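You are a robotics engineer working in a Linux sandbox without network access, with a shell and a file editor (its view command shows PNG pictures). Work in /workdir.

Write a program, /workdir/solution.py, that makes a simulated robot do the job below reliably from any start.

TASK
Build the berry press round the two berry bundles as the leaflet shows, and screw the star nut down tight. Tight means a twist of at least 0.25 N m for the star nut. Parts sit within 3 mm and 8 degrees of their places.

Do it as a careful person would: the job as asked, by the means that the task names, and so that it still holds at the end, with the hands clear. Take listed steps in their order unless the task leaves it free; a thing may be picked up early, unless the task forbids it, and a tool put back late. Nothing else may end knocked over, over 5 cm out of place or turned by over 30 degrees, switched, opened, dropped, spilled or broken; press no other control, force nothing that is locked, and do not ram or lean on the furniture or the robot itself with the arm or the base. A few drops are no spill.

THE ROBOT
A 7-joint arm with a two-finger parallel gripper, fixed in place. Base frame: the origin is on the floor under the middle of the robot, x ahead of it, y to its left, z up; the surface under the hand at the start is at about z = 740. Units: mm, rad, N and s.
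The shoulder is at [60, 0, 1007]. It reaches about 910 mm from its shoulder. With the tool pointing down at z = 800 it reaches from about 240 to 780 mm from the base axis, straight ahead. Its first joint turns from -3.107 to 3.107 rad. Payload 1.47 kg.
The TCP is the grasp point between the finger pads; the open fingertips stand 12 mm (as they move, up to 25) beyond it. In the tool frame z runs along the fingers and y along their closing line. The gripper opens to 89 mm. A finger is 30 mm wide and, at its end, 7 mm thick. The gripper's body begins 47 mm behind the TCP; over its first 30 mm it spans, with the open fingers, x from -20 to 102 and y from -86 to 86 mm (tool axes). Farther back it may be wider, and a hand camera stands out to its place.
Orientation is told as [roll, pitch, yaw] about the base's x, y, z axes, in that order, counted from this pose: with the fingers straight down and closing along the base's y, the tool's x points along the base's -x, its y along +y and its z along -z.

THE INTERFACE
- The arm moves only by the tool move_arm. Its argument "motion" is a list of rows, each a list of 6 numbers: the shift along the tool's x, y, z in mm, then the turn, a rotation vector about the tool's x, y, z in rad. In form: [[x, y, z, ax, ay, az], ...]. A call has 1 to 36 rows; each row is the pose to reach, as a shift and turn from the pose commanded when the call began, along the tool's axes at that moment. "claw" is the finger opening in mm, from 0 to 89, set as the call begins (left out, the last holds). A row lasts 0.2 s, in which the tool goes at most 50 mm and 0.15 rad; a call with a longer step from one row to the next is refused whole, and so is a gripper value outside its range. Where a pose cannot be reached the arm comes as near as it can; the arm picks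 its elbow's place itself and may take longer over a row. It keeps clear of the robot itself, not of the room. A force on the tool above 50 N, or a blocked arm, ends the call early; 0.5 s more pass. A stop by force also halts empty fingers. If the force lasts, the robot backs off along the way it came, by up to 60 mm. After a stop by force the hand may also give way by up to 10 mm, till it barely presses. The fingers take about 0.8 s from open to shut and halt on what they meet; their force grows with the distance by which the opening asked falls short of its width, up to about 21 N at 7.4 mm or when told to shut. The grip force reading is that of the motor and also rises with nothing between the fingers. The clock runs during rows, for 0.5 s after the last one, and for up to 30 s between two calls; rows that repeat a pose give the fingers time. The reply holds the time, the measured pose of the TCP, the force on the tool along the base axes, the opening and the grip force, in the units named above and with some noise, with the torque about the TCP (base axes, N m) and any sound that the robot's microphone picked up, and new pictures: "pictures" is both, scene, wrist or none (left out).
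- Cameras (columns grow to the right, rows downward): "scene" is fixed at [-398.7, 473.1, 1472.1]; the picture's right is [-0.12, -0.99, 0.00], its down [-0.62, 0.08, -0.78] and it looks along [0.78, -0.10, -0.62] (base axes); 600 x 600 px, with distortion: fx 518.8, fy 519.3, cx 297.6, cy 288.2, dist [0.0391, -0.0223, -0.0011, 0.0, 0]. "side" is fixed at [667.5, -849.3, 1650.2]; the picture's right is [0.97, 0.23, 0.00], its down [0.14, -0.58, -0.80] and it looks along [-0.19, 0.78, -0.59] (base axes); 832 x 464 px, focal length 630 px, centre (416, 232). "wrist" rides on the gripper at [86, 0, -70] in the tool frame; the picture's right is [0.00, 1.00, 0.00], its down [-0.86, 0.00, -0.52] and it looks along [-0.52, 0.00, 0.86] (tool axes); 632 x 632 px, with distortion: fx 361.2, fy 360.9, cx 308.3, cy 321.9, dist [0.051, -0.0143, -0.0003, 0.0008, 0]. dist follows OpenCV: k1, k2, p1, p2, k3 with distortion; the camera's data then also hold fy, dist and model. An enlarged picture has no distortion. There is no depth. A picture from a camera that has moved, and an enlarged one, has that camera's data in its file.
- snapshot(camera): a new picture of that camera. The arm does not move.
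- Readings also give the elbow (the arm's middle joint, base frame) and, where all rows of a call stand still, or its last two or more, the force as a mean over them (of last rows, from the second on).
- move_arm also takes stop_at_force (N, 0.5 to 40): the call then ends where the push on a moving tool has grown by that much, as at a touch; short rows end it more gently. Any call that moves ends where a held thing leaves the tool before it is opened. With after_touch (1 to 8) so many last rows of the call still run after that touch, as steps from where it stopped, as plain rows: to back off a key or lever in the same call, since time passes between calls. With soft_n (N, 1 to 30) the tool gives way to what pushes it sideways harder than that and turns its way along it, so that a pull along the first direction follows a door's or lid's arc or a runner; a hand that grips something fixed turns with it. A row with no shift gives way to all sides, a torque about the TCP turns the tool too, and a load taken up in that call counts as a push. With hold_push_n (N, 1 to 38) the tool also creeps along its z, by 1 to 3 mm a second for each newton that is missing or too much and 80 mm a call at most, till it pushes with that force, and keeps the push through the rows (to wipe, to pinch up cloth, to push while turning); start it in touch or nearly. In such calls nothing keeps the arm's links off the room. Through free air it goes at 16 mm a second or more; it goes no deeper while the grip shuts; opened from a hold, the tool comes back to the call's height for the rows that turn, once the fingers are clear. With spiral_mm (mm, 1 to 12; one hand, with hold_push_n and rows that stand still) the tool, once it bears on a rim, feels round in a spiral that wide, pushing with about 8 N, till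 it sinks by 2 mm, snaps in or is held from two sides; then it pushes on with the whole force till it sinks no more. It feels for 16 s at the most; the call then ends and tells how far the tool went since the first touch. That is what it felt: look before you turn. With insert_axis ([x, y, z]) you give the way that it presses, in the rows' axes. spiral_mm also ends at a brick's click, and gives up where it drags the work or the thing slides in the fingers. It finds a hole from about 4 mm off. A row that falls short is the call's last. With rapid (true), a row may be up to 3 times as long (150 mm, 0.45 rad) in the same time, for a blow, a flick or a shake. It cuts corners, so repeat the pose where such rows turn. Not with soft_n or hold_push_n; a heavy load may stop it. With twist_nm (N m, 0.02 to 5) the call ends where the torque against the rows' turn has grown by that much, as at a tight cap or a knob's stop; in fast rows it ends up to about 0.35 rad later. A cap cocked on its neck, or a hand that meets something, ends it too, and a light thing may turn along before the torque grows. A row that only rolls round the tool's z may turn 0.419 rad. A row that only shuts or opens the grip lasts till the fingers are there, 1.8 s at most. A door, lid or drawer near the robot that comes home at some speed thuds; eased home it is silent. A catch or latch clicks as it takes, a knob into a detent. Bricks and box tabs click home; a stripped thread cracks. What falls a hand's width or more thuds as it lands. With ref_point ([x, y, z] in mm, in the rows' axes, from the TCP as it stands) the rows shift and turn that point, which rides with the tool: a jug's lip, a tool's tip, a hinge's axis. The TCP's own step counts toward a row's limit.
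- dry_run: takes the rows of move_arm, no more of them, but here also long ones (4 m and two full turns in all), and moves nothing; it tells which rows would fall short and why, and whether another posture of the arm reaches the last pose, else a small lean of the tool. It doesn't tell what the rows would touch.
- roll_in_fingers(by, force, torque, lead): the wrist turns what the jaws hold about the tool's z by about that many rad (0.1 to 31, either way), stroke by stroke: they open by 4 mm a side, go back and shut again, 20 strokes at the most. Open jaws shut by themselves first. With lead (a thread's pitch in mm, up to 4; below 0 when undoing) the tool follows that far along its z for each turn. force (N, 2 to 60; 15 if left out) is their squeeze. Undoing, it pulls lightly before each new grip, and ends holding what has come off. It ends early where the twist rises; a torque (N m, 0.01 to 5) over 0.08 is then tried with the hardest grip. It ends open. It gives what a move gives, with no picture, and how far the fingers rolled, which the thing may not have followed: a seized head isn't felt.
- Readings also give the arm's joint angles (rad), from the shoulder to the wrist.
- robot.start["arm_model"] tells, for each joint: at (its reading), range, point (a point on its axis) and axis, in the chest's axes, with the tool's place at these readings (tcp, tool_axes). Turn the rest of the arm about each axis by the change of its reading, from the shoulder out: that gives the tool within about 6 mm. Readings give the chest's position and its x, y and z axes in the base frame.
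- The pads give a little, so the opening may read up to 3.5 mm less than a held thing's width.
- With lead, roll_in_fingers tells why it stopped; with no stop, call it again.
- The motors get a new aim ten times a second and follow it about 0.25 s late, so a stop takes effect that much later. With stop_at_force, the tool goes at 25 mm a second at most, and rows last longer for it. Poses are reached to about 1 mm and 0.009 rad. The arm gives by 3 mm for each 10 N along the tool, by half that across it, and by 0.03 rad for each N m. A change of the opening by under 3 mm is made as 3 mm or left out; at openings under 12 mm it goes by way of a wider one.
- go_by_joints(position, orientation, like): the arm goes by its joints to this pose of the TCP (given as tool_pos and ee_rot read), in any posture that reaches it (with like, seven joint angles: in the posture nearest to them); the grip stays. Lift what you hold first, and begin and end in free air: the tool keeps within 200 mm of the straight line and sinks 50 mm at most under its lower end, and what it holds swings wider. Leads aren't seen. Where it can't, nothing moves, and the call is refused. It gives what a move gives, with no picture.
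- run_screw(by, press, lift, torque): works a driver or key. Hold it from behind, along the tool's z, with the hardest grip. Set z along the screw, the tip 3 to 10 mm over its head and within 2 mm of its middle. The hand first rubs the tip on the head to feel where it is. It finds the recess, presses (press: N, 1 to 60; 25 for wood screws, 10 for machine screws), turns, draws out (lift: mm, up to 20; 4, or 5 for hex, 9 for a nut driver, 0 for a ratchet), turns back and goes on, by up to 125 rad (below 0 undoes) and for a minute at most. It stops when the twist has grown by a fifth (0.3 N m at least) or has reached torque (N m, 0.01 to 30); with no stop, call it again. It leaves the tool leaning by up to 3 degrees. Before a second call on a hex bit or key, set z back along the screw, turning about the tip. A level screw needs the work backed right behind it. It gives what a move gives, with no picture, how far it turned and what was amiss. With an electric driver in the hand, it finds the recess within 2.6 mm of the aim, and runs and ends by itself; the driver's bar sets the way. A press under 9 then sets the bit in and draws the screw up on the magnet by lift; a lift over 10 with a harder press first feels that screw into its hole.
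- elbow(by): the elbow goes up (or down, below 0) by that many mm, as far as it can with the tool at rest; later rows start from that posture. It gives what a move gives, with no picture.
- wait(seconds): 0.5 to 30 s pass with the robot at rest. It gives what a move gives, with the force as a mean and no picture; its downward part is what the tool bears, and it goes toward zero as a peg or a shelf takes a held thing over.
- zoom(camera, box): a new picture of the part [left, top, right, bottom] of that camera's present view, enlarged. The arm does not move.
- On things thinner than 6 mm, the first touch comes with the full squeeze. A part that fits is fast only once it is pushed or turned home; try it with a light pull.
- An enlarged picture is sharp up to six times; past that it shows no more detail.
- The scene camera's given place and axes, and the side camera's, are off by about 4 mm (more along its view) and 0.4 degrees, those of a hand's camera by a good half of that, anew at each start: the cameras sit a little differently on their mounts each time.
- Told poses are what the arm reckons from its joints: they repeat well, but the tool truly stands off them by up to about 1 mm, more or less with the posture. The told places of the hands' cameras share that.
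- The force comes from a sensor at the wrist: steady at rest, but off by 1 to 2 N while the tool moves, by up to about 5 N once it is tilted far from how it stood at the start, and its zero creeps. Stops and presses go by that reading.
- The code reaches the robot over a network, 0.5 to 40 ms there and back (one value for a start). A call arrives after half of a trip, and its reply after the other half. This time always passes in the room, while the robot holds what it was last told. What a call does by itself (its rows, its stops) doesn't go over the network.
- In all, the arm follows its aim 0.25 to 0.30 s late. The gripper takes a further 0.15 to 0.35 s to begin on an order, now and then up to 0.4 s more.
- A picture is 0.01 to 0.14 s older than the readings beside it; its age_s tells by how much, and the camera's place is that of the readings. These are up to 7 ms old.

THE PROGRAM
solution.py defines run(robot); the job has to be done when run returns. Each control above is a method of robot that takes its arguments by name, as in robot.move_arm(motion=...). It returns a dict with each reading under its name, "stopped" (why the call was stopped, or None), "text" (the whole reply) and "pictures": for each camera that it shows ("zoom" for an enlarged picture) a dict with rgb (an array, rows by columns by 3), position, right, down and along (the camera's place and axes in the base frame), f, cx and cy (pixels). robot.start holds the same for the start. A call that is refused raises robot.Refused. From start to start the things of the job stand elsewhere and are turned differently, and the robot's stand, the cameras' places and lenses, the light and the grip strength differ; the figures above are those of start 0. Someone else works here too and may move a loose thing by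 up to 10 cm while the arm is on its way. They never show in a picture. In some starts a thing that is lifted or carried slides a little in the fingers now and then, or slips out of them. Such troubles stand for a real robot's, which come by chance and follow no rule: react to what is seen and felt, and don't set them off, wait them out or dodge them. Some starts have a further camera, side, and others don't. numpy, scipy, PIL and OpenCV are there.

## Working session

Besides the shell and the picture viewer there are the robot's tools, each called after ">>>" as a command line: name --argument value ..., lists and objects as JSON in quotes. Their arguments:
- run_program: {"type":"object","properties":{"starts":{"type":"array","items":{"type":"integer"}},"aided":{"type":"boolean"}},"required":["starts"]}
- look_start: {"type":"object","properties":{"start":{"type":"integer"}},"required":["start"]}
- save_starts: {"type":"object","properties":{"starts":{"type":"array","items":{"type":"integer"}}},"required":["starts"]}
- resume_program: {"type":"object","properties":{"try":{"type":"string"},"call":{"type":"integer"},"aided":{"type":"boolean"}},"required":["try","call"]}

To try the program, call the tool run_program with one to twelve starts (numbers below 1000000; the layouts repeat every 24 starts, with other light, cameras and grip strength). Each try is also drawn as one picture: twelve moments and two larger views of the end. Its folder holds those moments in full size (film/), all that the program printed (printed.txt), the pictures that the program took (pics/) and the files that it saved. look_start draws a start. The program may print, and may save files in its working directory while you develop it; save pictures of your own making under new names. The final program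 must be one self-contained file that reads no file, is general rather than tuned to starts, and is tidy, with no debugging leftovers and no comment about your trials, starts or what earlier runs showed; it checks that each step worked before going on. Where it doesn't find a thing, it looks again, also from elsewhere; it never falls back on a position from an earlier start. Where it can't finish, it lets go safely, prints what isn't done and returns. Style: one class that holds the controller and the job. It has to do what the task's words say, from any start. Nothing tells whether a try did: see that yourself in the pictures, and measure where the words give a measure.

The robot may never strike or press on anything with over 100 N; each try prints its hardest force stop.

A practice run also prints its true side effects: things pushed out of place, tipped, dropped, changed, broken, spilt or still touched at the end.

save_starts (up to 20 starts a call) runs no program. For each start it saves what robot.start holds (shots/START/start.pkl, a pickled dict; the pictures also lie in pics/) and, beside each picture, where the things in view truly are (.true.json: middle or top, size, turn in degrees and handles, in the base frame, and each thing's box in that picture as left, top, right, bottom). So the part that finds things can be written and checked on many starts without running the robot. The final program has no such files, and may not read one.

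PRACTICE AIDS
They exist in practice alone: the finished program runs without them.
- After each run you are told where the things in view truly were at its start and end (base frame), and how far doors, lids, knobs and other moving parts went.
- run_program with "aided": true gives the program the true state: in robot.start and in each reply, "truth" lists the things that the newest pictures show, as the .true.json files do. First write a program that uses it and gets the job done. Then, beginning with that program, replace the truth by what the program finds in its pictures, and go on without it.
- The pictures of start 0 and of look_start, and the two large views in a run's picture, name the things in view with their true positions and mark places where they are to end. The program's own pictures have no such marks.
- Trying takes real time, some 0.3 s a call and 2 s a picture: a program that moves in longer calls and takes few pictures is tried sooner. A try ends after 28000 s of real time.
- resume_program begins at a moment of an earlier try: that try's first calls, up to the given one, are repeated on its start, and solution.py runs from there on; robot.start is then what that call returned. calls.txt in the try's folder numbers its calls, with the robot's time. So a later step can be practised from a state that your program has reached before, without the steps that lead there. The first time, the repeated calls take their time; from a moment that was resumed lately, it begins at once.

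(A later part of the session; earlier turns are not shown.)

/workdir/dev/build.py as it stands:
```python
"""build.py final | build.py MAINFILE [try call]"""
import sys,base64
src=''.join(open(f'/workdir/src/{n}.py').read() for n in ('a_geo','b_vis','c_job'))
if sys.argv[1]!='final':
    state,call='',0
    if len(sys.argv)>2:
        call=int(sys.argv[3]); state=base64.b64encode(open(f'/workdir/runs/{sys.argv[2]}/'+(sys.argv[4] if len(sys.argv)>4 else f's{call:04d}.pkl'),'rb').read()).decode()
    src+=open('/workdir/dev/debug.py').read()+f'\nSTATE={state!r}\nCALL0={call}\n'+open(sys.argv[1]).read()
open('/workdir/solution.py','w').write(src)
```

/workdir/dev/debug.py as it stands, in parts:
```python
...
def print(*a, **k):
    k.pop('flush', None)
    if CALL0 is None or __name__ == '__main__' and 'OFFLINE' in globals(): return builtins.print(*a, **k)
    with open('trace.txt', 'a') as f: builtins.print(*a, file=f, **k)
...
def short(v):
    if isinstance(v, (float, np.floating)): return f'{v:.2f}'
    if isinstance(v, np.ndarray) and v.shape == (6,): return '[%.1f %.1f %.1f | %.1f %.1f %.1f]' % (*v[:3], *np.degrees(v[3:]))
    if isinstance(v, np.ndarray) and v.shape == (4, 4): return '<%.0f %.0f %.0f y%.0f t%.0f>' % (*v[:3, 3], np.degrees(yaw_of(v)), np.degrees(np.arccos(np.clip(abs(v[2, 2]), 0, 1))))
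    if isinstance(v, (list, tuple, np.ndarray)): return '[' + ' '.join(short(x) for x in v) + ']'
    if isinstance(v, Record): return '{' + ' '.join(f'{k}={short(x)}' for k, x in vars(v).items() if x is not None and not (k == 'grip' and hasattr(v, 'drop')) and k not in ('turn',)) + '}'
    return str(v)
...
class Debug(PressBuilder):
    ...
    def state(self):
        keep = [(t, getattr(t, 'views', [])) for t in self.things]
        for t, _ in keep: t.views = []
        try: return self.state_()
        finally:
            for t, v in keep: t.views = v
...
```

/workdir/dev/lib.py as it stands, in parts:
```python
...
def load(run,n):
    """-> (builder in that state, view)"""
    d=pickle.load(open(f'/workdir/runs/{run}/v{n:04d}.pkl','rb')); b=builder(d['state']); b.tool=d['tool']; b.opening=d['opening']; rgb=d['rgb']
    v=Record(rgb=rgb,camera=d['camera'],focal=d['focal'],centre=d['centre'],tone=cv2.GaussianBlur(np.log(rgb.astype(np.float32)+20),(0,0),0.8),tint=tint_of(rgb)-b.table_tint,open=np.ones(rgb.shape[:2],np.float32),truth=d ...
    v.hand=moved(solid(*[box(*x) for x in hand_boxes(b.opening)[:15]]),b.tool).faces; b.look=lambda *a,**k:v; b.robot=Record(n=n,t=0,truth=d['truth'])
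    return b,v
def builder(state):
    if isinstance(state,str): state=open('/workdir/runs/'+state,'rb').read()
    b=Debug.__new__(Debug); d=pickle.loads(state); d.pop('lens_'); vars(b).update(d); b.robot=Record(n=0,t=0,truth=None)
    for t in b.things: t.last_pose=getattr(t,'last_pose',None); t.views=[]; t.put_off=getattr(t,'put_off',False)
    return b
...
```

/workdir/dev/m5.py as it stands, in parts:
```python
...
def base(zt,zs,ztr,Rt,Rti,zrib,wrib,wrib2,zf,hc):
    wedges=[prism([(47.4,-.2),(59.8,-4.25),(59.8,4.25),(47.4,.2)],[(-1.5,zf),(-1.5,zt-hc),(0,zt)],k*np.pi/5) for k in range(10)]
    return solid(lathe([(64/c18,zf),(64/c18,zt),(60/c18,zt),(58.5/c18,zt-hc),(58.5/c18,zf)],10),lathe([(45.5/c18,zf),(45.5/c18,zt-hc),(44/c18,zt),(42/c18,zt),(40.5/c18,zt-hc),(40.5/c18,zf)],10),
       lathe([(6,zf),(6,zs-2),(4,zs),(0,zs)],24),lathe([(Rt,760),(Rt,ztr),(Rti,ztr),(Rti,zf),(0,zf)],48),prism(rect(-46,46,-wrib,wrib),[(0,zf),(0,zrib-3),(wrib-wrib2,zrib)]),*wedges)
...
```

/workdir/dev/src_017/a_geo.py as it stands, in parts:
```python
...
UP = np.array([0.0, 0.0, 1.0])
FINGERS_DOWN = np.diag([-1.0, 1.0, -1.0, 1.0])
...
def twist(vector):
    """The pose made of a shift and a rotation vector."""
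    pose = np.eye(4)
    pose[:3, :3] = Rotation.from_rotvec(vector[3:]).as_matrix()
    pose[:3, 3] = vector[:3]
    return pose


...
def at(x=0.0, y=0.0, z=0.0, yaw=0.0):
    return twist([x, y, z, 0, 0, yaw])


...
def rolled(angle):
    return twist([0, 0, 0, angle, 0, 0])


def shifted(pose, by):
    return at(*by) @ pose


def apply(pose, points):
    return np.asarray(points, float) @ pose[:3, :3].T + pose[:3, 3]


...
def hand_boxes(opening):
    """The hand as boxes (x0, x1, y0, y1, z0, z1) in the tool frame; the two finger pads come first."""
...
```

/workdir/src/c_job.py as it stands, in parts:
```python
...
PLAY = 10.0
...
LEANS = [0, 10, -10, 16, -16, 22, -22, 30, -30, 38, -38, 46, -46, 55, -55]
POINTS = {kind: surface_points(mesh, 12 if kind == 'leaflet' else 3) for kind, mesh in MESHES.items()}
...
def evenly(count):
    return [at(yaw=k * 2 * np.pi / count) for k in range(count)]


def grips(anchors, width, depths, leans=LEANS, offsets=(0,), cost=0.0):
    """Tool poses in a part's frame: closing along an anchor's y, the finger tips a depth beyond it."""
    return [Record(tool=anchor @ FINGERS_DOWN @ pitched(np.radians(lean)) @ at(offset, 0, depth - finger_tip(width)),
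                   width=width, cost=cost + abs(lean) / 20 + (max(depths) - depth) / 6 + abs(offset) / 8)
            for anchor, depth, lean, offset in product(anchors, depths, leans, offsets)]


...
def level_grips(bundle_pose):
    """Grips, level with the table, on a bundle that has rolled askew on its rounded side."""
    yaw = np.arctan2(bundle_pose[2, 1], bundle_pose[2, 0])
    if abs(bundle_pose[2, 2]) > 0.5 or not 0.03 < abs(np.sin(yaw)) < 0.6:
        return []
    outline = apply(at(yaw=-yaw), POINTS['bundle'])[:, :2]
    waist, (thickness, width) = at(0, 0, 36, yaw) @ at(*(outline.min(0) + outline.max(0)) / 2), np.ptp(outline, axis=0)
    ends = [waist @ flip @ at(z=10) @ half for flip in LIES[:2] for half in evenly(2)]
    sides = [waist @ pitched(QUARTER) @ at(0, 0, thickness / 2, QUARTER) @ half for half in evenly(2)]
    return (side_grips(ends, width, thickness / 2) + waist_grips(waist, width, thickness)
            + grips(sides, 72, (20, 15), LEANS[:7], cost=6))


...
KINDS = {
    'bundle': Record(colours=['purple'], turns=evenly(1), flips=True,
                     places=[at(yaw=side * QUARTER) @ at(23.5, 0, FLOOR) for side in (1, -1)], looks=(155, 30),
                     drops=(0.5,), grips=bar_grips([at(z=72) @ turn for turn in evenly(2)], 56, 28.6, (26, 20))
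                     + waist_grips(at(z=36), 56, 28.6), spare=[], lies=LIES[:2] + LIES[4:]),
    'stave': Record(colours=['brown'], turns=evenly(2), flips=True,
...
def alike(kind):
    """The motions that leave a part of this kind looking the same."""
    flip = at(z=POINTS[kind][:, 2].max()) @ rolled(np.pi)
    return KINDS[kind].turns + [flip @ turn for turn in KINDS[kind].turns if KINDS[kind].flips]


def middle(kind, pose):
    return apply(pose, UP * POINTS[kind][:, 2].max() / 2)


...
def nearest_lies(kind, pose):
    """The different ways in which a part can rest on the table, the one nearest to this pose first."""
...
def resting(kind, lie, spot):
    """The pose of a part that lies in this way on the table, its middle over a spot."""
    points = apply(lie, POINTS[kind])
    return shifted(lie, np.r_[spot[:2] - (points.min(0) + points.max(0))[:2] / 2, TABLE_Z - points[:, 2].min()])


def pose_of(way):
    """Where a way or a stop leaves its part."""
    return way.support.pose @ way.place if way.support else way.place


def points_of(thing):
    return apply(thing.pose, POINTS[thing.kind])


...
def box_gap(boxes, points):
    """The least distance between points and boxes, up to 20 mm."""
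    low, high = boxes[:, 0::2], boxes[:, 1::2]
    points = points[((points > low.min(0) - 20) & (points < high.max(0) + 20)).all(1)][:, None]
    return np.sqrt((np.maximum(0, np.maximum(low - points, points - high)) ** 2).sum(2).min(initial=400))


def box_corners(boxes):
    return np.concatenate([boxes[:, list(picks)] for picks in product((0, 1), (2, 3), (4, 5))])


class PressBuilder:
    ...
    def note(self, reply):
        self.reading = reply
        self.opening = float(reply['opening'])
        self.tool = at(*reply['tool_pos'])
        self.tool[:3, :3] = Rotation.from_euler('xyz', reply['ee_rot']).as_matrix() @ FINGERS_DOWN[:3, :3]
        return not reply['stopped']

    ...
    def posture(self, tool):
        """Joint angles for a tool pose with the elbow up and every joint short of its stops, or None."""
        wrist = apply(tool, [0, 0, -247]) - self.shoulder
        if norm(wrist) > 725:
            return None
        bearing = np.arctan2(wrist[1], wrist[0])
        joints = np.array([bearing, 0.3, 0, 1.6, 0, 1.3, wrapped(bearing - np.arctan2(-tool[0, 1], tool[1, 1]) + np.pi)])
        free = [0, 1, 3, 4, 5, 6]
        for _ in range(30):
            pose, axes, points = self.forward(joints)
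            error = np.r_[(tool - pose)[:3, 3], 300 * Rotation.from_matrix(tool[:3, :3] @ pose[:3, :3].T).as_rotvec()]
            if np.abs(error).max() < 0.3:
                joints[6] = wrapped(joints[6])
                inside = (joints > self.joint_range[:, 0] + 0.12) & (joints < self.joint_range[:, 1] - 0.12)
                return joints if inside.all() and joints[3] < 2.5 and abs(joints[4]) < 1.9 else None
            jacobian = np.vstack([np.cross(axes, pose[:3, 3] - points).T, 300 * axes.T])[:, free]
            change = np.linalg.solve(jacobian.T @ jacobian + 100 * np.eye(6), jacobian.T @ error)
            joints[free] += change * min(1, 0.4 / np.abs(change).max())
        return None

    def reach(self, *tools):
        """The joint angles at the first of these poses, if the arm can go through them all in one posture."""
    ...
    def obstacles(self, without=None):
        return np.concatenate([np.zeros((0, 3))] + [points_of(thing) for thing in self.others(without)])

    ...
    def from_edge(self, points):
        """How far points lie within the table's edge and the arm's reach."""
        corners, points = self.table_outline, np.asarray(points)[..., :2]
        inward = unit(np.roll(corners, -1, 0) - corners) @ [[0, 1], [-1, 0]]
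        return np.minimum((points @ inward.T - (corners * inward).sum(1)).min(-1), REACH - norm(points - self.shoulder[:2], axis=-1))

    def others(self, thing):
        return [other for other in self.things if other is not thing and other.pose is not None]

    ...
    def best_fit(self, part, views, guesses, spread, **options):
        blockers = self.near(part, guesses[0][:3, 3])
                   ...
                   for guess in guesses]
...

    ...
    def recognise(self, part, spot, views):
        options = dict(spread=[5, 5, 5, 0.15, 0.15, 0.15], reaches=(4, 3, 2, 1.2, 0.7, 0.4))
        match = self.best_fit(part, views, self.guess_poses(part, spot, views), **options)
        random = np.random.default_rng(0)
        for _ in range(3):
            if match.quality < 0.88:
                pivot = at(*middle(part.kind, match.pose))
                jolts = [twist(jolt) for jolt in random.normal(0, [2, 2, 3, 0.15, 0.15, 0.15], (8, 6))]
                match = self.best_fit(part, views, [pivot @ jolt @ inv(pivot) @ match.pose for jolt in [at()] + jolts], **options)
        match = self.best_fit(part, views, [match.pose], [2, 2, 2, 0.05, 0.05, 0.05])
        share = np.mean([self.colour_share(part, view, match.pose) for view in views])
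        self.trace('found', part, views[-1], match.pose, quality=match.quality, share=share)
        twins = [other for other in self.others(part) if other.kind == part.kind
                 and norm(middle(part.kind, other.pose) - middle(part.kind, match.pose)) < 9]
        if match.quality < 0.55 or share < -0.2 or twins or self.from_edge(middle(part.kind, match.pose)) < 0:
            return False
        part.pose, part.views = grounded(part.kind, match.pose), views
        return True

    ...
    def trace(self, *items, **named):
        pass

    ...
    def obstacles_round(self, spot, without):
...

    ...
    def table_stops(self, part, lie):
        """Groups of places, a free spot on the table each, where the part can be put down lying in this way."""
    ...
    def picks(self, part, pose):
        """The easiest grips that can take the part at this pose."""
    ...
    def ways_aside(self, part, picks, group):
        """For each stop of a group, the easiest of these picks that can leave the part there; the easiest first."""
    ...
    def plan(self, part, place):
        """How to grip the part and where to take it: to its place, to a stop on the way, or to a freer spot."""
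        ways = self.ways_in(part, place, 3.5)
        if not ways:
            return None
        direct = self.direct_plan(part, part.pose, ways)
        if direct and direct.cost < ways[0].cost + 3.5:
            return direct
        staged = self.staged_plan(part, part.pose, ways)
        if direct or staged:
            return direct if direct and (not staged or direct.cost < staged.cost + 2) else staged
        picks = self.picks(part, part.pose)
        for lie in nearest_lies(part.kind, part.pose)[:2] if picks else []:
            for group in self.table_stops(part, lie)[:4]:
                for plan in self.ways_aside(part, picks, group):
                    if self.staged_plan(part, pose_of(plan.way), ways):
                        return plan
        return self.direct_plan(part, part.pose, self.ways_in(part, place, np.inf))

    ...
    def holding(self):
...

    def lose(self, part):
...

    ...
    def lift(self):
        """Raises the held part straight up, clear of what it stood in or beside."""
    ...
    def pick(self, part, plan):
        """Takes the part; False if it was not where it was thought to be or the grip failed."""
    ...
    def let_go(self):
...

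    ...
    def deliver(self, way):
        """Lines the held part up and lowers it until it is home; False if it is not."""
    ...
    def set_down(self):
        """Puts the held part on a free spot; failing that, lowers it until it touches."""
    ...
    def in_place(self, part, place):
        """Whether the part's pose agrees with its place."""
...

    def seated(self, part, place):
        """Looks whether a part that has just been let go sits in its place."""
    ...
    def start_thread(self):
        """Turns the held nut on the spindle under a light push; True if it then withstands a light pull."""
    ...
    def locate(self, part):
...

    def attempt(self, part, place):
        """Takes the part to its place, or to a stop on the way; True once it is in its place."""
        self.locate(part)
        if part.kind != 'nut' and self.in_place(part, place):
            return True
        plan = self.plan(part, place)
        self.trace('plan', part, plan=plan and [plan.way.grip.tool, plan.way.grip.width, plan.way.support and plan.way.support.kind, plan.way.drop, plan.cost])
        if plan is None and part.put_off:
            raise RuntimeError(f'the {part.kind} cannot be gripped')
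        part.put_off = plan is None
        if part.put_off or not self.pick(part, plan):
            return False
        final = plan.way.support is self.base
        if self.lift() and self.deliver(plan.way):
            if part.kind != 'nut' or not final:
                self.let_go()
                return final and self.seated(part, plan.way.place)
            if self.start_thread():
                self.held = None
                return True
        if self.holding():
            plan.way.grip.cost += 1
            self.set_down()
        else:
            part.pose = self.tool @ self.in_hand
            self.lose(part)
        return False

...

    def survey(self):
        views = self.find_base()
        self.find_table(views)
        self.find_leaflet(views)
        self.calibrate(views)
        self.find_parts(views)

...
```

```bash
cd /workdir && python - <<'EOF'
p='src/c_job.py'; s=open(p).read()
def rep(a,b,n=1):
    global s
    assert s.count(a)==n,(s.count(a),a)
    s=s.replace(a,b)
rep('''        for _ in range(3):
            if match.quality < 0.88:
                pivot = at(*middle(part.kind, match.pose))
                jolts = [twist(jolt) for jolt in random.normal(0, [2, 2, 3, 0.15, 0.15, 0.15], (8, 6))]
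                match = self.best_fit(part, views, [pivot @ jolt @ inv(pivot) @ match.pose for jolt in [at()] + jolts], **options)
''','''        for turns in (24, 1, 1):
            if match.quality < 0.88:
                pivot = at(*middle(part.kind, match.pose))
                jolts = random.normal(0, [2, 2, 3, 0.15, 0.15, 0.15], (8, 6))
                guesses = [match.pose @ turn for turn in evenly(turns)]
                guesses += [pivot @ twist(jolt) @ inv(pivot) @ match.pose for jolt in jolts]
                match = self.best_fit(part, views, guesses, **options)
''')
rep("if match.quality < 0.55 or share < -0.2 or twins","if match.quality < 0.56 or share < 0.05 or twins")
a=s.index('    def attempt(self'); b=s.index('    def survey(self')
s=s[:a]+'''    def attempt(self, part, places):
        """Takes the part to the first of the free places, or to a stop on the way; gives its place once it is in one."""
        self.locate(part)
        for place in places:
            if part.kind != 'nut' and self.in_place(part, place):
                return place
        plan = self.plan(part, places[0])
        self.trace('plan', part, plan=plan and [plan.way.grip.tool, plan.way.grip.width, plan.way.support and plan.way.support.kind, plan.way.drop, plan.cost])
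        if plan is None and part.put_off:
            raise RuntimeError(f'the {part.kind} cannot be gripped')
        part.put_off = plan is None
        if part.put_off or not self.pick(part, plan):
            return None
        final = plan.way.support is self.base
        if self.lift() and self.deliver(plan.way):
            if part.kind != 'nut' or not final:
                self.let_go()
                return places[0] if final and self.seated(part, plan.way.place) else None
            if self.start_thread():
                self.held = None
                return places[0]
        if self.holding():
            plan.way.grip.cost += 1
            self.set_down()
        else:
            part.pose = self.tool @ self.in_hand
            self.lose(part)
        return None

    def count_placed(self, kind):
        return sum(thing.kind == kind and thing.place is not None for thing in self.things)

    def rank(self, part):
        """Loose parts are taken in this order: those in the way on the base, those that stand upright, the near ones."""
        spot = middle(part.kind, part.pose)
        return (part.put_off, norm((spot - self.base.pose[:3, 3])[:2]) > 110, abs(part.pose[2, 2]) < 0.9,
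                norm(spot - self.shoulder))

    def fit_next(self, kind):
        places = [place for place in KINDS[kind].places if not any(place is thing.place for thing in self.things)]
        loose = [thing for thing in self.things if thing.kind == kind and thing.place is None]
        for _ in range(14):
            for part in loose:
                if part.pose is None:
                    self.locate(part)
            part = min(loose, key=self.rank)
            part.place = self.attempt(part, places)
            if part.place is not None:
                part.pose, part.views = self.base.pose @ part.place, []
                return
        raise RuntimeError(f'the {kind} does not go into its place')

'''+s[b:]
open(p,'w').write(s)
EOF
cat > dev/k34.py <<'EOF'
# Monte Carlo: chains of plans for dropped parts
exec(open('/workdir/dev/lib.py').read())
rng=np.random.default_rng(int(sys.argv[1])); kinds=sys.argv[3:]
runs={}
for d in sorted(glob.glob('/workdir/runs/01[4-9]_*')): runs[int(d.split('start')[1])%24]=d.split('/')[-1]
for rep in range(int(sys.argv[2])):
  for s,run in runs.items():
    b=builder(f'{run}/'+sorted(glob.glob(f'/workdir/runs/{run}/s0*.pkl'))[0].split('/')[-1]); b.reading={'joint angles':np.zeros(7)}
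    b.things=[t for t in b.things if t.pose is not None]
    for kind,info in KINDS.items():
        skip=rng.integers(10)
        for k,place in enumerate(info.places):
            c=[x for x in b.things if x.kind==kind and x.place is None]
            if not c: continue
            part=min(c,key=lambda x:norm(x.pose[:3,3]-b.shoulder))
            if kind in kinds and (kind!='stave' or k==skip):
                tree=cKDTree(b.obstacles(part)[:,:2]); home=part.pose[:3,3].copy()
                for _ in range(300):
                    lie=info.lies[rng.integers(len(info.lies))]
                    if kind in('bundle','stave') and abs(lie[2,2])>.5: continue
                    if kind=='plate': lie=at()
                    if kind=='bundle' and lie[2,0]<-.5: lie=lie@at(yaw=rng.choice([0,.19,-.19,.36,-.36]))
                    spot=home+(b.base.pose[:3,3]-home)*rng.uniform(0,1)+rng.normal(0,60,3)
                    pose=resting(kind,at(yaw=rng.uniform(0,6.3))@lie,spot); P=apply(pose,POINTS[kind])
                    if tree.query(P[:,:2])[0].min()>1.5 and tree.query(pose[:2,3])[0]>(60 if 'hoop' in kind else 0) and b.from_edge(P).min()>0: break
                part.pose=pose; t=time.time(); gap=round(tree.query(P[:,:2])[0].min()); steps=0
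                st=b.state()
                while steps<5:
                    p=b.plan(part,place); steps+=1
                    if p is None or p.way.support is b.base: break
                    part.pose=pose_of(p.way)
                ok=p is not None and steps<5
                print(s,kind,'ok' if ok else 'NONE',steps,short(pose),pose[2,:3].round(1),'reach',round(norm(pose[:2,3]-b.shoulder[:2])),'gap',gap,'t',round(time.time()-t),flush=True)
                if not ok: pickle.dump((st,kind,k),open(f'/workdir/dev/none/{kind[:3]}_{sys.argv[1]}_{rep}_{s}_{k}.pkl','wb'))
            part.pose,part.place=b.base.pose@place,place
EOF
mkdir -p dev/none; (timeout 560 python -u dev/k34.py 1 3 bundle > dev/mc1.txt 2>&1 & timeout 560 python -u dev/k34.py 2 1 nut block 'black hoop' > dev/mc2.txt 2>&1; wait); for f in dev/mc1.txt dev/mc2.txt; do grep -c ' ok ' $f; grep -v ' ok ' $f; done
```

```text
0
Traceback (most recent call last):
  File "/workdir/dev/k34.py", line 27, in <module>
    st=b.state()
  File "<string>", line 44, in state
  File "<string>", line 48, in state_
AttributeError: 'Debug' object has no attribute 'lens'
0
Traceback (most recent call last):
  File "/workdir/dev/k34.py", line 27, in <module>
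    st=b.state()
  File "<string>", line 44, in state
  File "<string>", line 48, in state_
AttributeError: 'Debug' object has no attribute 'lens'
```

```bash
cd /workdir && sed -i "s/d.pop('lens_'); vars(b).update(d); b.robot=Record(n=0,t=0,truth=None)/f,c=d.pop('lens_'); vars(b).update(d); b.lens=Record(focal=f,centre=c); b.robot=Record(n=0,t=0,truth=None)/" dev/lib.py && (timeout 560 python -u dev/k34.py 1 3 bundle > dev/mc1.txt 2>&1 & timeout 560 python -u dev/k34.py 2 1 nut block 'black hoop' > dev/mc2.txt 2>&1; wait); for f in dev/mc1.txt dev/mc2.txt; do grep -c ' ok ' $f; grep -v ' ok ' $f; done
```

```text
115
11 bundle NONE 1 <603 318 754 y6 t90> [1. 0. 0.] reach 630 gap 7 t 4
13 bundle NONE 1 <538 497 754 y1 t90> [1. 0. 0.] reach 689 gap 8 t 4
17 bundle NONE 1 <469 728 756 y-166 t90> [-0.9 -0.4  0. ] reach 835 gap 3 t 4
18 bundle NONE 1 <338 674 755 y171 t90> [-1.   0.2  0. ] reach 729 gap 31 t 5
19 bundle NONE 1 <385 695 754 y140 t90> [1. 0. 0.] reach 768 gap 71 t 3
20 bundle NONE 1 <289 388 754 y-116 t90> [1. 0. 0.] reach 450 gap 8 t 3
10 bundle NONE 1 <209 350 754 y129 t90> [1. 0. 0.] reach 380 gap 30 t 2
11 bundle NONE 1 <398 375 754 y134 t90> [-1.  0.  0.] reach 505 gap 2 t 2
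3 bundle NONE 1 <293 588 754 y-160 t90> [1. 0. 0.] reach 632 gap 10 t 2
4 bundle NONE 1 <140 782 756 y-70 t90> [-0.9 -0.4  0. ] reach 786 gap 118 t 2
6 bundle NONE 1 <483 682 755 y96 t90> [-1.   0.2  0. ] reach 802 gap 76 t 3
8 bundle NONE 1 <283 299 755 y162 t90> [-1.  -0.2  0. ] reach 373 gap 4 t 4
12 bundle NONE 1 <380 491 754 y-24 t90> [1. 0. 0.] reach 586 gap 23 t 4
13 bundle NONE 1 <533 498 754 y-169 t90> [-1.  0.  0.] reach 687 gap 5 t 3
16 bundle NONE 1 <403 693 754 y151 t90> [1. 0. 0.] reach 773 gap 54 t 3
19 bundle NONE 1 <502 724 754 y-41 t90> [1. 0. 0.] reach 848 gap 92 t 3
22 bundle NONE 1 <438 447 754 y73 t90> [1. 0. 0.] reach 586 gap 8 t 4
11 bundle NONE 1 <526 92 754 y20 t90> [1. 0. 0.] reach 475 gap 18 t 4
3 bundle NONE 1 <447 412 754 y-162 t90> [1. 0. 0.] reach 565 gap 9 t 4
7 bundle NONE 1 <241 360 754 y-123 t90> [-1.  0.  0.] reach 403 gap 52 t 2
9 bundle NONE 1 <414 279 754 y107 t90> [1. 0. 0.] reach 451 gap 6 t 2
16 bundle NONE 1 <540 425 754 y-8 t90> [1. 0. 0.] reach 641 gap 7 t 4
17 bundle NONE 1 <565 538 754 y147 t90> [1. 0. 0.] reach 738 gap 18 t 4
19 bundle NONE 1 <455 401 754 y17 t90> [1. 0. 0.] reach 563 gap 3 t 5
57
2 block NONE 1 <390 288 775 y15 t90> [1. 0. 0.] reach 438 gap 32 t 13
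3 block NONE 1 <632 358 775 y157 t90> [1. 0. 0.] reach 674 gap 31 t 10
4 block NONE 1 <280 276 754 y117 t90> [0. 1. 0.] reach 352 gap 21 t 14
8 nut NONE 1 <383 292 761 y-53 t90> [ 0. -1.  0.] reach 436 gap 20 t 12
9 block NONE 1 <492 366 775 y-135 t90> [1. 0. 0.] reach 566 gap 14 t 10
9 nut NONE 1 <411 256 761 y165 t90> [ 0. -1.  0.] reach 435 gap 33 t 14
16 nut NONE 1 <620 262 759 y109 t0> [ 0.  0. -1.] reach 618 gap 2 t 47
19 nut NONE 1 <360 304 759 y160 t0> [ 0.  0. -1.] reach 428 gap 4 t 44
```

```bash
cd /workdir && python - <<'EOF'
p='src/c_job.py'; s=open(p).read()
def rep(a,b,n=1):
    global s
    assert s.count(a)==n,(s.count(a),a)
    s=s.replace(a,b)
rep('''"""Grips, level with the table, on a bundle that has rolled askew on its rounded side."""''','''"""Grips, level with the table, on a bundle that lies on its side, however it has rolled."""''')
rep("or not 0.03 < abs(np.sin(yaw)) < 0.6:","or abs(np.sin(yaw)) > 0.6:")
rep("grips(sides, 72, (20, 15), LEANS[:7], cost=6))","grips(sides, 72, (20, 14, 8), cost=6))")
open(p,'w').write(s)
EOF
cat > dev/k35.py <<'EOF'
exec(open('/workdir/dev/lib.py').read())
for f in sorted(glob.glob(f'/workdir/dev/none/{sys.argv[1]}*')):
    st,kind,k=pickle.load(open(f,'rb')); b=builder(st); b.reading={'joint angles':np.zeros(7)}
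    c=[t for t in b.things if t.kind==kind and t.place is None]; part=min(c,key=lambda t:abs(t.pose[2,2])) if len(c)>1 else c[0]
    place=KINDS[kind].places[k]; picks=b.picks(part,part.pose); t=time.time(); p=b.plan(part,place)
    if p: print(f.split('/')[-1],'ok now'); continue
    near=min(b.others(part),key=lambda o:cKDTree(points_of(o)[:,:2]).query(points_of(part)[:,:2])[0].min())
    print(f.split('/')[-1],short(part.pose),'picks',len(picks),'near',near.kind,round(cKDTree(points_of(near)[:,:2]).query(points_of(part)[:,:2])[0].min()),'reach',round(norm((part.pose[:3,3]-b.shoulder)[:2])),
          [[len(b.ways_aside(part,picks,g)) for g in b.table_stops(part,lie)[:4]] for lie in nearest_lies(kind,part.pose)[:2]] if picks else '',flush=True)
EOF
python dev/k35.py bun
```

```text
bun_1_0_11_0.pkl ok now
bun_1_0_13_0.pkl ok now
bun_1_0_17_1.pkl ok now
bun_1_0_18_1.pkl <338 674 755 y171 t90> picks 9 near block 31 reach 729 [[0, 0, 0, 0], [0, 0, 0, 0]]
bun_1_0_19_1.pkl ok now
bun_1_0_20_0.pkl ok now
bun_1_1_10_0.pkl ok now
bun_1_1_11_0.pkl ok now
bun_1_1_12_0.pkl ok now
bun_1_1_13_1.pkl ok now
bun_1_1_16_1.pkl ok now
bun_1_1_19_1.pkl ok now
bun_1_1_22_1.pkl ok now
bun_1_1_3_0.pkl ok now
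bun_1_1_4_1.pkl ok now
bun_1_1_6_1.pkl ok now
bun_1_1_8_0.pkl <283 299 755 y162 t90> picks 0 near rack 4 reach 373 
bun_1_2_11_0.pkl ok now
bun_1_2_16_1.pkl ok now
bun_1_2_17_0.pkl ok now
bun_1_2_19_1.pkl ok now
bun_1_2_3_1.pkl ok now
bun_1_2_7_0.pkl ok now
bun_1_2_9_0.pkl ok now
```

```bash
cd /workdir && cat > dev/k36.py <<'EOF'
exec(open('/workdir/dev/lib.py').read())
for f in sys.argv[1:]:
    st,kind,k=pickle.load(open('/workdir/dev/none/'+f,'rb')); b=builder(st); b.reading={'joint angles':np.zeros(7)}
    c=[t for t in b.things if t.kind==kind and t.place is None]; part=min(c,key=lambda t:abs(t.pose[2,2])) if len(c)>1 else c[0]
    pts=b.obstacles_round(part.pose[:3,3],part); K=KINDS[kind]; rows=[]
    for g,turn in product(K.grips+K.spare+(level_grips(part.pose) if kind=='bundle' else []),alike(kind)):
        tool=part.pose@turn@g.tool
        if tool[2,2]>-0.3: continue
        boxes=hand_boxes(g.width+PLAY)
        table=apply(tool,box_corners(hand_boxes(g.width)))[:,2].min()-740
        if table<1.5: continue
        rows.append((round(g.width,1),round(np.degrees(np.arccos(min(1,-tool[2,2])))),round(np.degrees(np.arctan2(tool[1,2],tool[0,2]))),round(table,1),round(box_gap(boxes,apply(inv(tool),pts)),1),round(box_gap(boxes,apply(inv(g.tool),POINTS[kind])),1),b.reach(tool,tool@at(z=-65),shifted(tool,30*UP)) is not None))
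    print(f,len(rows),short(part.pose)); 
    for r in sorted(set(rows)):
        if r[0]!=72: print('  ',*r)
EOF
python dev/k36.py bun_1_2_7_0.pkl bun_1_1_19_1.pkl
```

```text
bun_1_2_7_0.pkl 236 <241 360 754 y-123 t90>
   55.0 0 -108 8.3 0.0 5.0 False
   55.0 0 -108 8.3 20.0 5.0 False
   55.0 0 147 8.3 0.0 5.0 False
   55.0 0 147 8.3 20.0 5.0 False
   55.0 16 -123 4.7 0.0 5.0 True
   55.0 16 -123 4.7 19.7 5.0 False
   55.0 16 57 4.7 20.0 5.0 False
   55.0 25 -123 2.5 0.0 5.0 False
   55.0 25 -123 2.5 0.0 5.0 True
   55.0 25 57 2.5 20.0 5.0 False
   55.0 30 -123 4.9 0.0 5.0 False
   55.0 30 -123 4.9 0.0 5.0 True
   55.0 30 57 4.9 20.0 5.0 False
   55.0 35 -123 2.5 0.0 5.0 False
   55.0 35 -123 2.5 0.0 5.0 True
   55.0 35 57 2.5 20.0 5.0 False
   55.0 45 -123 2.5 0.0 5.0 False
   55.0 45 57 2.5 20.0 5.0 False
   55.0 55 -123 2.5 0.0 5.0 False
   55.0 55 57 2.5 20.0 5.0 False
   56 0 -108 8.2 0.0 5.5 False
   56 0 -108 8.2 20.0 5.5 False
   56 0 147 8.2 0.0 5.5 False
   56 0 147 8.2 20.0 5.5 False
   56 16 -123 4.6 0.0 5.5 True
   56 16 -123 4.6 19.7 5.5 False
   56 16 57 4.6 20.0 5.5 False
   56 25 -123 2.4 0.0 5.5 False
   56 25 -123 2.4 0.0 5.5 True
   56 25 57 2.4 20.0 5.5 False
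   56 30 -123 4.9 0.0 5.5 False
   56 30 -123 4.9 0.0 5.5 True
   56 30 57 4.9 20.0 5.5 False
   56 35 -123 2.4 0.0 5.5 False
   56 35 -123 2.4 0.0 5.5 True
   56 35 57 2.4 20.0 5.5 False
   56 45 -123 2.4 0.0 5.5 False
   56 45 57 2.4 20.0 5.5 False
   56 55 -123 2.4 0.0 5.5 False
   56 55 57 2.4 20.0 5.5 False
bun_1_1_19_1.pkl 236 <502 724 754 y-41 t90>
   55.0 0 0 8.3 20.0 5.2 False
   55.0 0 139 8.3 20.0 5.2 False
   55.0 16 -41 4.7 20.0 5.1 False
   55.0 16 139 4.7 0.0 5.1 False
   55.0 16 139 4.7 20.0 5.1 False
   55.0 25 -41 2.5 20.0 5.0 False
   55.0 25 139 2.5 0.0 5.0 False
   55.0 30 -41 4.9 20.0 5.1 False
   55.0 30 139 4.9 0.0 5.1 False
   55.0 35 -41 2.5 20.0 5.0 False
   55.0 35 139 2.5 0.0 5.0 False
   55.0 45 -41 2.5 20.0 5.1 False
   55.0 45 139 2.5 0.0 5.1 False
   55.0 55 -41 2.5 20.0 5.0 False
   55.0 55 139 2.5 0.0 5.0 False
   56 0 0 8.4 20.0 5.7 False
   56 0 139 8.4 20.0 5.7 False
   56 16 -41 4.8 20.0 5.6 False
   56 16 139 4.8 0.0 5.6 False
   56 16 139 4.8 20.0 5.6 False
   56 25 -41 2.6 20.0 5.5 False
   56 25 139 2.6 0.0 5.5 False
   56 30 -41 5.0 20.0 5.6 False
   56 30 139 5.0 0.0 5.6 False
   56 35 -41 2.6 20.0 5.5 False
   56 35 139 2.6 0.0 5.5 False
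   56 45 -41 2.6 20.0 5.6 False
   56 45 139 2.6 0.0 5.6 False
   56 55 -41 2.6 20.0 5.6 False
   56 55 139 2.6 0.0 5.6 False
```

```bash
cd /workdir && cat > dev/k37.py <<'EOF'
exec(open('/workdir/dev/lib.py').read())
st,kind,k=pickle.load(open('/workdir/dev/none/bun_1_2_7_0.pkl','rb')); b=builder(st)
print(b.joint_range.T, b.shoulder)
c=[t for t in b.things if t.kind==kind and t.place is None]; part=min(c,key=lambda t:abs(t.pose[2,2])); m=middle(kind,part.pose); print(m)
for r in (300,330,360,400,450):
  for yaw in (0,1,2,3):
    tool=at(60+r*.5,r*.866,765,yaw)@FINGERS_DOWN
    print(r,yaw,[short(b.posture(t)) for t in (tool,tool@at(z=-65))])
EOF
python dev/k37.py
```

```text
[[-3.05 -2.02 -3.05 -0.05 -3.05 -1.66 -3.05]
 [ 3.05  2.06  3.05  3.16  3.05  3.11  3.05]] [  60.1    0.1 1007. ]
[220.9  330.25 754.24]
300 0 ['None', 'None']
300 1 ['None', 'None']
300 2 ['None', 'None']
300 3 ['None', 'None']
330 0 ['None', 'None']
330 1 ['None', 'None']
330 2 ['None', 'None']
330 3 ['None', 'None']
360 0 ['None', 'None']
360 1 ['None', 'None']
360 2 ['None', 'None']
360 3 ['None', 'None']
400 0 ['None', '[1.05 0.00 0.00 2.48 0.00 0.66 -2.09]']
400 1 ['None', 'None']
400 2 ['None', '[1.05 0.00 0.00 2.48 0.00 0.66 2.19]']
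400 3 ['None', '[1.05 0.00 0.00 2.48 0.00 0.66 1.19]']
450 0 ['[1.05 0.30 0.00 2.32 0.00 0.52 -2.09]', '[1.05 0.14 0.00 2.30 0.00 0.70 -2.09]']
450 1 ['None', 'None']
450 2 ['[1.05 0.30 0.00 2.32 0.00 0.52 2.19]', '[1.05 0.14 0.00 2.30 0.00 0.70 2.19]']
450 3 ['[1.05 0.30 0.00 2.32 0.00 0.52 1.19]', '[1.05 0.14 0.00 2.30 0.00 0.70 1.19]']
```

```bash
cd /workdir && cat > dev/m_near.py <<'EOF'
def main(b):
    r = b.robot
    for bearing in (1.0, 0.2):
      for rad in (360, 320, 280):
        for yaw in (0, 1.6, 3.1, 4.7):
            tool = at(60 + rad * np.cos(bearing), rad * np.sin(bearing), 960, yaw + bearing + .3) @ FINGERS_DOWN
            j = b.posture(tool)
            if j is None: builtins.print(bearing, rad, yaw, 'no ik'); continue
            angles = Rotation.from_matrix((tool @ FINGERS_DOWN)[:3, :3]).as_euler('xyz')
            try: b.note(r.go_by_joints(position=tool[:3, 3].tolist(), orientation=angles.tolist(), like=j.tolist()))
            except r.Refused as e: builtins.print(bearing, rad, yaw, 'refused', str(e)[:60]); continue
            d = r.dry_run(motion=[[0, 0, 100, 0, 0, 0], [0, 0, 200, 0, 0, 0]])
            builtins.print(bearing, rad, yaw, 'j4 %.2f' % j[3], 'dj %.2f' % np.abs(j - b.reading['joint angles']).max(), 'err %.1f' % norm((b.tool - tool)[:3, 3]), d['text'][:110].replace('\n', ' '))
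EOF
sed -i 's/joints\[3\] < 2.5 and/joints[3] < 3.0 and/' src/c_job.py && python dev/build.py dev/m_near.py
```

```text
(no output)
```

>>> run_program --starts '[100]' --aided true

```text
start 100: the program ran to its end; ended at 83 s after 48 calls; force stops 0; side effects: none; picture: runs/020_start100/film.png
truly, at the start (base frame, mm): berry bundle middle [122.0, 731.0, 776.0], turned 65.0 degrees; berry bundle middle [95.0, 450.0, 776.0], turned -148.0 degrees; oak stave middle [160.0, 483.0, 798.0], turned -37.0 degrees; oak stave middle [195.0, 457.0, 798.0], turned -37.0 degrees; oak stave middle [231.0, 431.0, 798.0], turned -37.0 degrees; oak stave middle [266.0, 405.0, 798.0], turned -37.0 degrees; oak stave middle [302.0, 379.0, 798.0], turned -37.0 degrees; oak stave middle [472.0, 132.0, 798.0], turned -40.0 degrees; oak stave middle [506.0, 104.0, 798.0], turned -40.0 degrees; oak stave middle [540.0, 76.0, 798.0], turned -40.0 degrees; oak stave middle [574.0, 48.0, 798.0], turned -40.0 degrees; oak stave middle [608.0, 20.0, 798.0], turned -40.0 degrees; black hoop middle [283.0, 614.0, 747.0], turned 72.0 degrees; rimmed top hoop middle [635.0, 235.0, 748.0], turned 62.0 degrees; pressing plate middle [776.0, 69.0, 760.0], turned 167.0 degrees; pressing block middle [183.0, 342.0, 751.0], turned -169.0 degrees
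truly, at the end (base frame, mm): berry bundle middle [122.0, 731.0, 776.0], turned 65.0 degrees; berry bundle middle [95.0, 450.0, 776.0], turned -148.0 degrees; oak stave middle [160.0, 483.0, 798.0], turned -37.0 degrees; oak stave middle [195.0, 457.0, 798.0], turned -37.0 degrees; oak stave middle [231.0, 431.0, 798.0], turned -37.0 degrees; oak stave middle [266.0, 405.0, 798.0], turned -37.0 degrees; oak stave middle [302.0, 379.0, 798.0], turned -37.0 degrees; oak stave middle [472.0, 132.0, 798.0], turned -40.0 degrees; oak stave middle [506.0, 104.0, 798.0], turned -40.0 degrees; oak stave middle [540.0, 76.0, 798.0], turned -40.0 degrees; oak stave middle [574.0, 48.0, 798.0], turned -40.0 degrees; oak stave middle [608.0, 20.0, 798.0], turned -40.0 degrees; black hoop middle [283.0, 614.0, 747.0], turned 72.0 degrees; rimmed top hoop middle [635.0, 235.0, 748.0], turned 62.0 degrees; pressing plate middle [776.0, 69.0, 760.0], turned 167.0 degrees; pressing block middle [183.0, 342.0, 751.0], turned -169.0 degrees
1.0 360 0 j4 2.42 dj 0.08 err 0.3 every row is in reach
1.0 360 1.6 j4 2.42 dj 0.02 err 0.4 every row is in reach
1.0 360 3.1 j4 2.42 dj 0.02 err 0.3 every row is in reach
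1.0 360 4.7 j4 2.42 dj 0.01 err 0.2 every row is in reach
1.0 320 0 j4 2.54 dj 0.06 err 0.5 every row is in reach
1.0 320 1.6 j4 2.54 dj 0.04 err 0.3 every row is in reach
1.0 320 3.1 j4 2.54 dj 0.03 err 0.4 every row is in reach
1.0 320 4.7 j4 2.54 dj 0.00 err 0.5 every row is in reach
1.0 280 0 j4 2.64 dj 0.04 err 0.6 every row is in reach
1.0 280 1.6 j4 2.64 dj 0.02 err 0.6 every row is in reach
1.0 280 3.1 j4 2.64 dj 0.02 err 0.6 every row is in reach
1.0 280 4.7 j4 2.64 dj 0.00 err 0.4 every row is in reach
0.2 360 0 j4 2.42 dj 0.02 err 0.7 every row is in reach
0.2 360 1.6 j4 2.42 dj 0.02 err 0.2 every row is in reach
0.2 360 3.1 j4 2.42 dj 0.00 err 0.4 every row is in reach
0.2 360 4.7 j4 2.42 dj 0.03 err 0.4 every row is in reach
0.2 320 0 j4 2.54 dj 0.05 err 0.3 every row is in reach
0.2 320 1.6 j4 2.54 dj 0.02 err 0.1 every row is in reach
0.2 320 3.1 j4 2.54 dj 0.00 err 0.3 every row is in reach
0.2 320 4.7 j4 2.54 dj 0.02 err 0.2 every row is in reach
0.2 280 0 j4 2.64 dj 0.05 err 0.8 every row is in reach
0.2 280 1.6 j4 2.64 dj 0.00 err 0.6 every row is in reach
0.2 280 3.1 j4 2.64 dj 0.00 err 0.6 every row is in reach
0.2 280 4.7 j4 2.64 dj 0.01 err 0.4 every row is in reach
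DONE
```

```bash
cd /workdir && grep -n "joints\[3\] <" src/c_job.py && pgrep -af "dev/k" ; sed -i 's/joints\[3\] < 3.0 and/joints[3] < 2.72 and/' src/c_job.py && python - <<'EOF'
p='src/c_job.py'; s=open(p).read()
def rep(a,b,n=1):
    global s
    assert s.count(a)==n,(s.count(a),a)
    s=s.replace(a,b)
rep('''        for lie in nearest_lies(part.kind, part.pose)[:2] if picks else []:
''','''        lies = nearest_lies(part.kind, part.pose)[:2]
        lies += [part.pose] if 0.9 < lies[0][2, :3] @ part.pose[2, :3] < 0.999 else []
        for lie in lies if picks else []:
''')
open(p,'w').write(s)
EOF
grep -n "def plan" -A24 src/c_job.py; python dev/k37.py | sed -n '5~4p'; (timeout 500 python dev/k35.py bun | grep -v 'ok now' & timeout 500 python dev/k35.py '[nb][ul]'; wait)
```

```text
246:                return joints if inside.all() and joints[3] < 3.0 and abs(joints[4]) < 1.9 else None
840:    def plan(self, part, place):
841-        """How to grip the part and where to take it: to its place, to a stop on the way, or to a freer spot."""
842-        ways = self.ways_in(part, place, 3.5)
843-        if not ways:
844-            return None
845-        direct = self.direct_plan(part, part.pose, ways)
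846-        if direct and direct.cost < ways[0].cost + 3.5:
847-            return direct
848-        staged = self.staged_plan(part, part.pose, ways)
849-        if direct or staged:
850-            return direct if direct and (not staged or direct.cost < staged.cost + 2) else staged
851-        picks = self.picks(part, part.pose)
852-        lies = nearest_lies(part.kind, part.pose)[:2]
853-        lies += [part.pose] if 0.9 < lies[0][2, :3] @ part.pose[2, :3] < 0.999 else []
854-        for lie in lies if picks else []:
855-            for group in self.table_stops(part, lie)[:4]:
856-                for plan in self.ways_aside(part, picks, group):
857-                    if self.staged_plan(part, pose_of(plan.way), ways):
858-                        return plan
859-        return self.direct_plan(part, part.pose, self.ways_in(part, place, np.inf))
860-
861-    # ------------------------------------------------------------ handling
862-
863-    def holding(self):
864-        return max(0.5 * self.grip_width, self.grip_width - 7) < self.opening < self.grip_width + 5
300 1 ['None', 'None']
330 1 ['None', 'None']
360 1 ['None', 'None']
400 1 ['None', 'None']
450 1 ['None', 'None']
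bun_1_1_8_0.pkl <283 299 755 y162 t90> picks 0 near rack 4 reach 373 
blo_2_0_2_0.pkl ok now
blo_2_0_3_0.pkl <632 358 775 y157 t90> picks 0 near base 31 reach 674 
blo_2_0_4_0.pkl <280 276 754 y117 t90> picks 2 near nut 21 reach 352 [[0, 0, 0, 0], [0, 0, 0, 0]]
blo_2_0_9_0.pkl <492 366 775 y-135 t90> picks 0 near base 14 reach 566 
bun_1_0_11_0.pkl ok now
bun_1_0_13_0.pkl ok now
bun_1_0_17_1.pkl ok now
bun_1_0_18_1.pkl ok now
bun_1_0_19_1.pkl ok now
bun_1_0_20_0.pkl ok now
bun_1_1_10_0.pkl ok now
bun_1_1_11_0.pkl ok now
bun_1_1_12_0.pkl ok now
bun_1_1_13_1.pkl ok now
bun_1_1_16_1.pkl ok now
bun_1_1_19_1.pkl ok now
bun_1_1_22_1.pkl ok now
bun_1_1_3_0.pkl ok now
bun_1_1_4_1.pkl ok now
bun_1_1_6_1.pkl ok now
bun_1_1_8_0.pkl <283 299 755 y162 t90> picks 0 near rack 4 reach 373 
bun_1_2_11_0.pkl ok now
bun_1_2_16_1.pkl ok now
bun_1_2_17_0.pkl ok now
bun_1_2_19_1.pkl ok now
bun_1_2_3_1.pkl ok now
bun_1_2_7_0.pkl ok now
bun_1_2_9_0.pkl ok now
nut_2_0_16_0.pkl <620 262 759 y109 t0> picks 1 near base 2 reach 618 [[9, 8, 10, 11], [0, 0, 0, 0]]
nut_2_0_19_0.pkl <360 304 759 y160 t0> picks 30 near rack 4 reach 428 [[12, 12, 12, 12], [0, 0, 0, 0]]
nut_2_0_8_0.pkl <383 292 761 y-53 t90> picks 40 near base 20 reach 436 [[0, 0, 0, 0], [0, 0, 0, 0]]
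nut_2_0_9_0.pkl ok now
```

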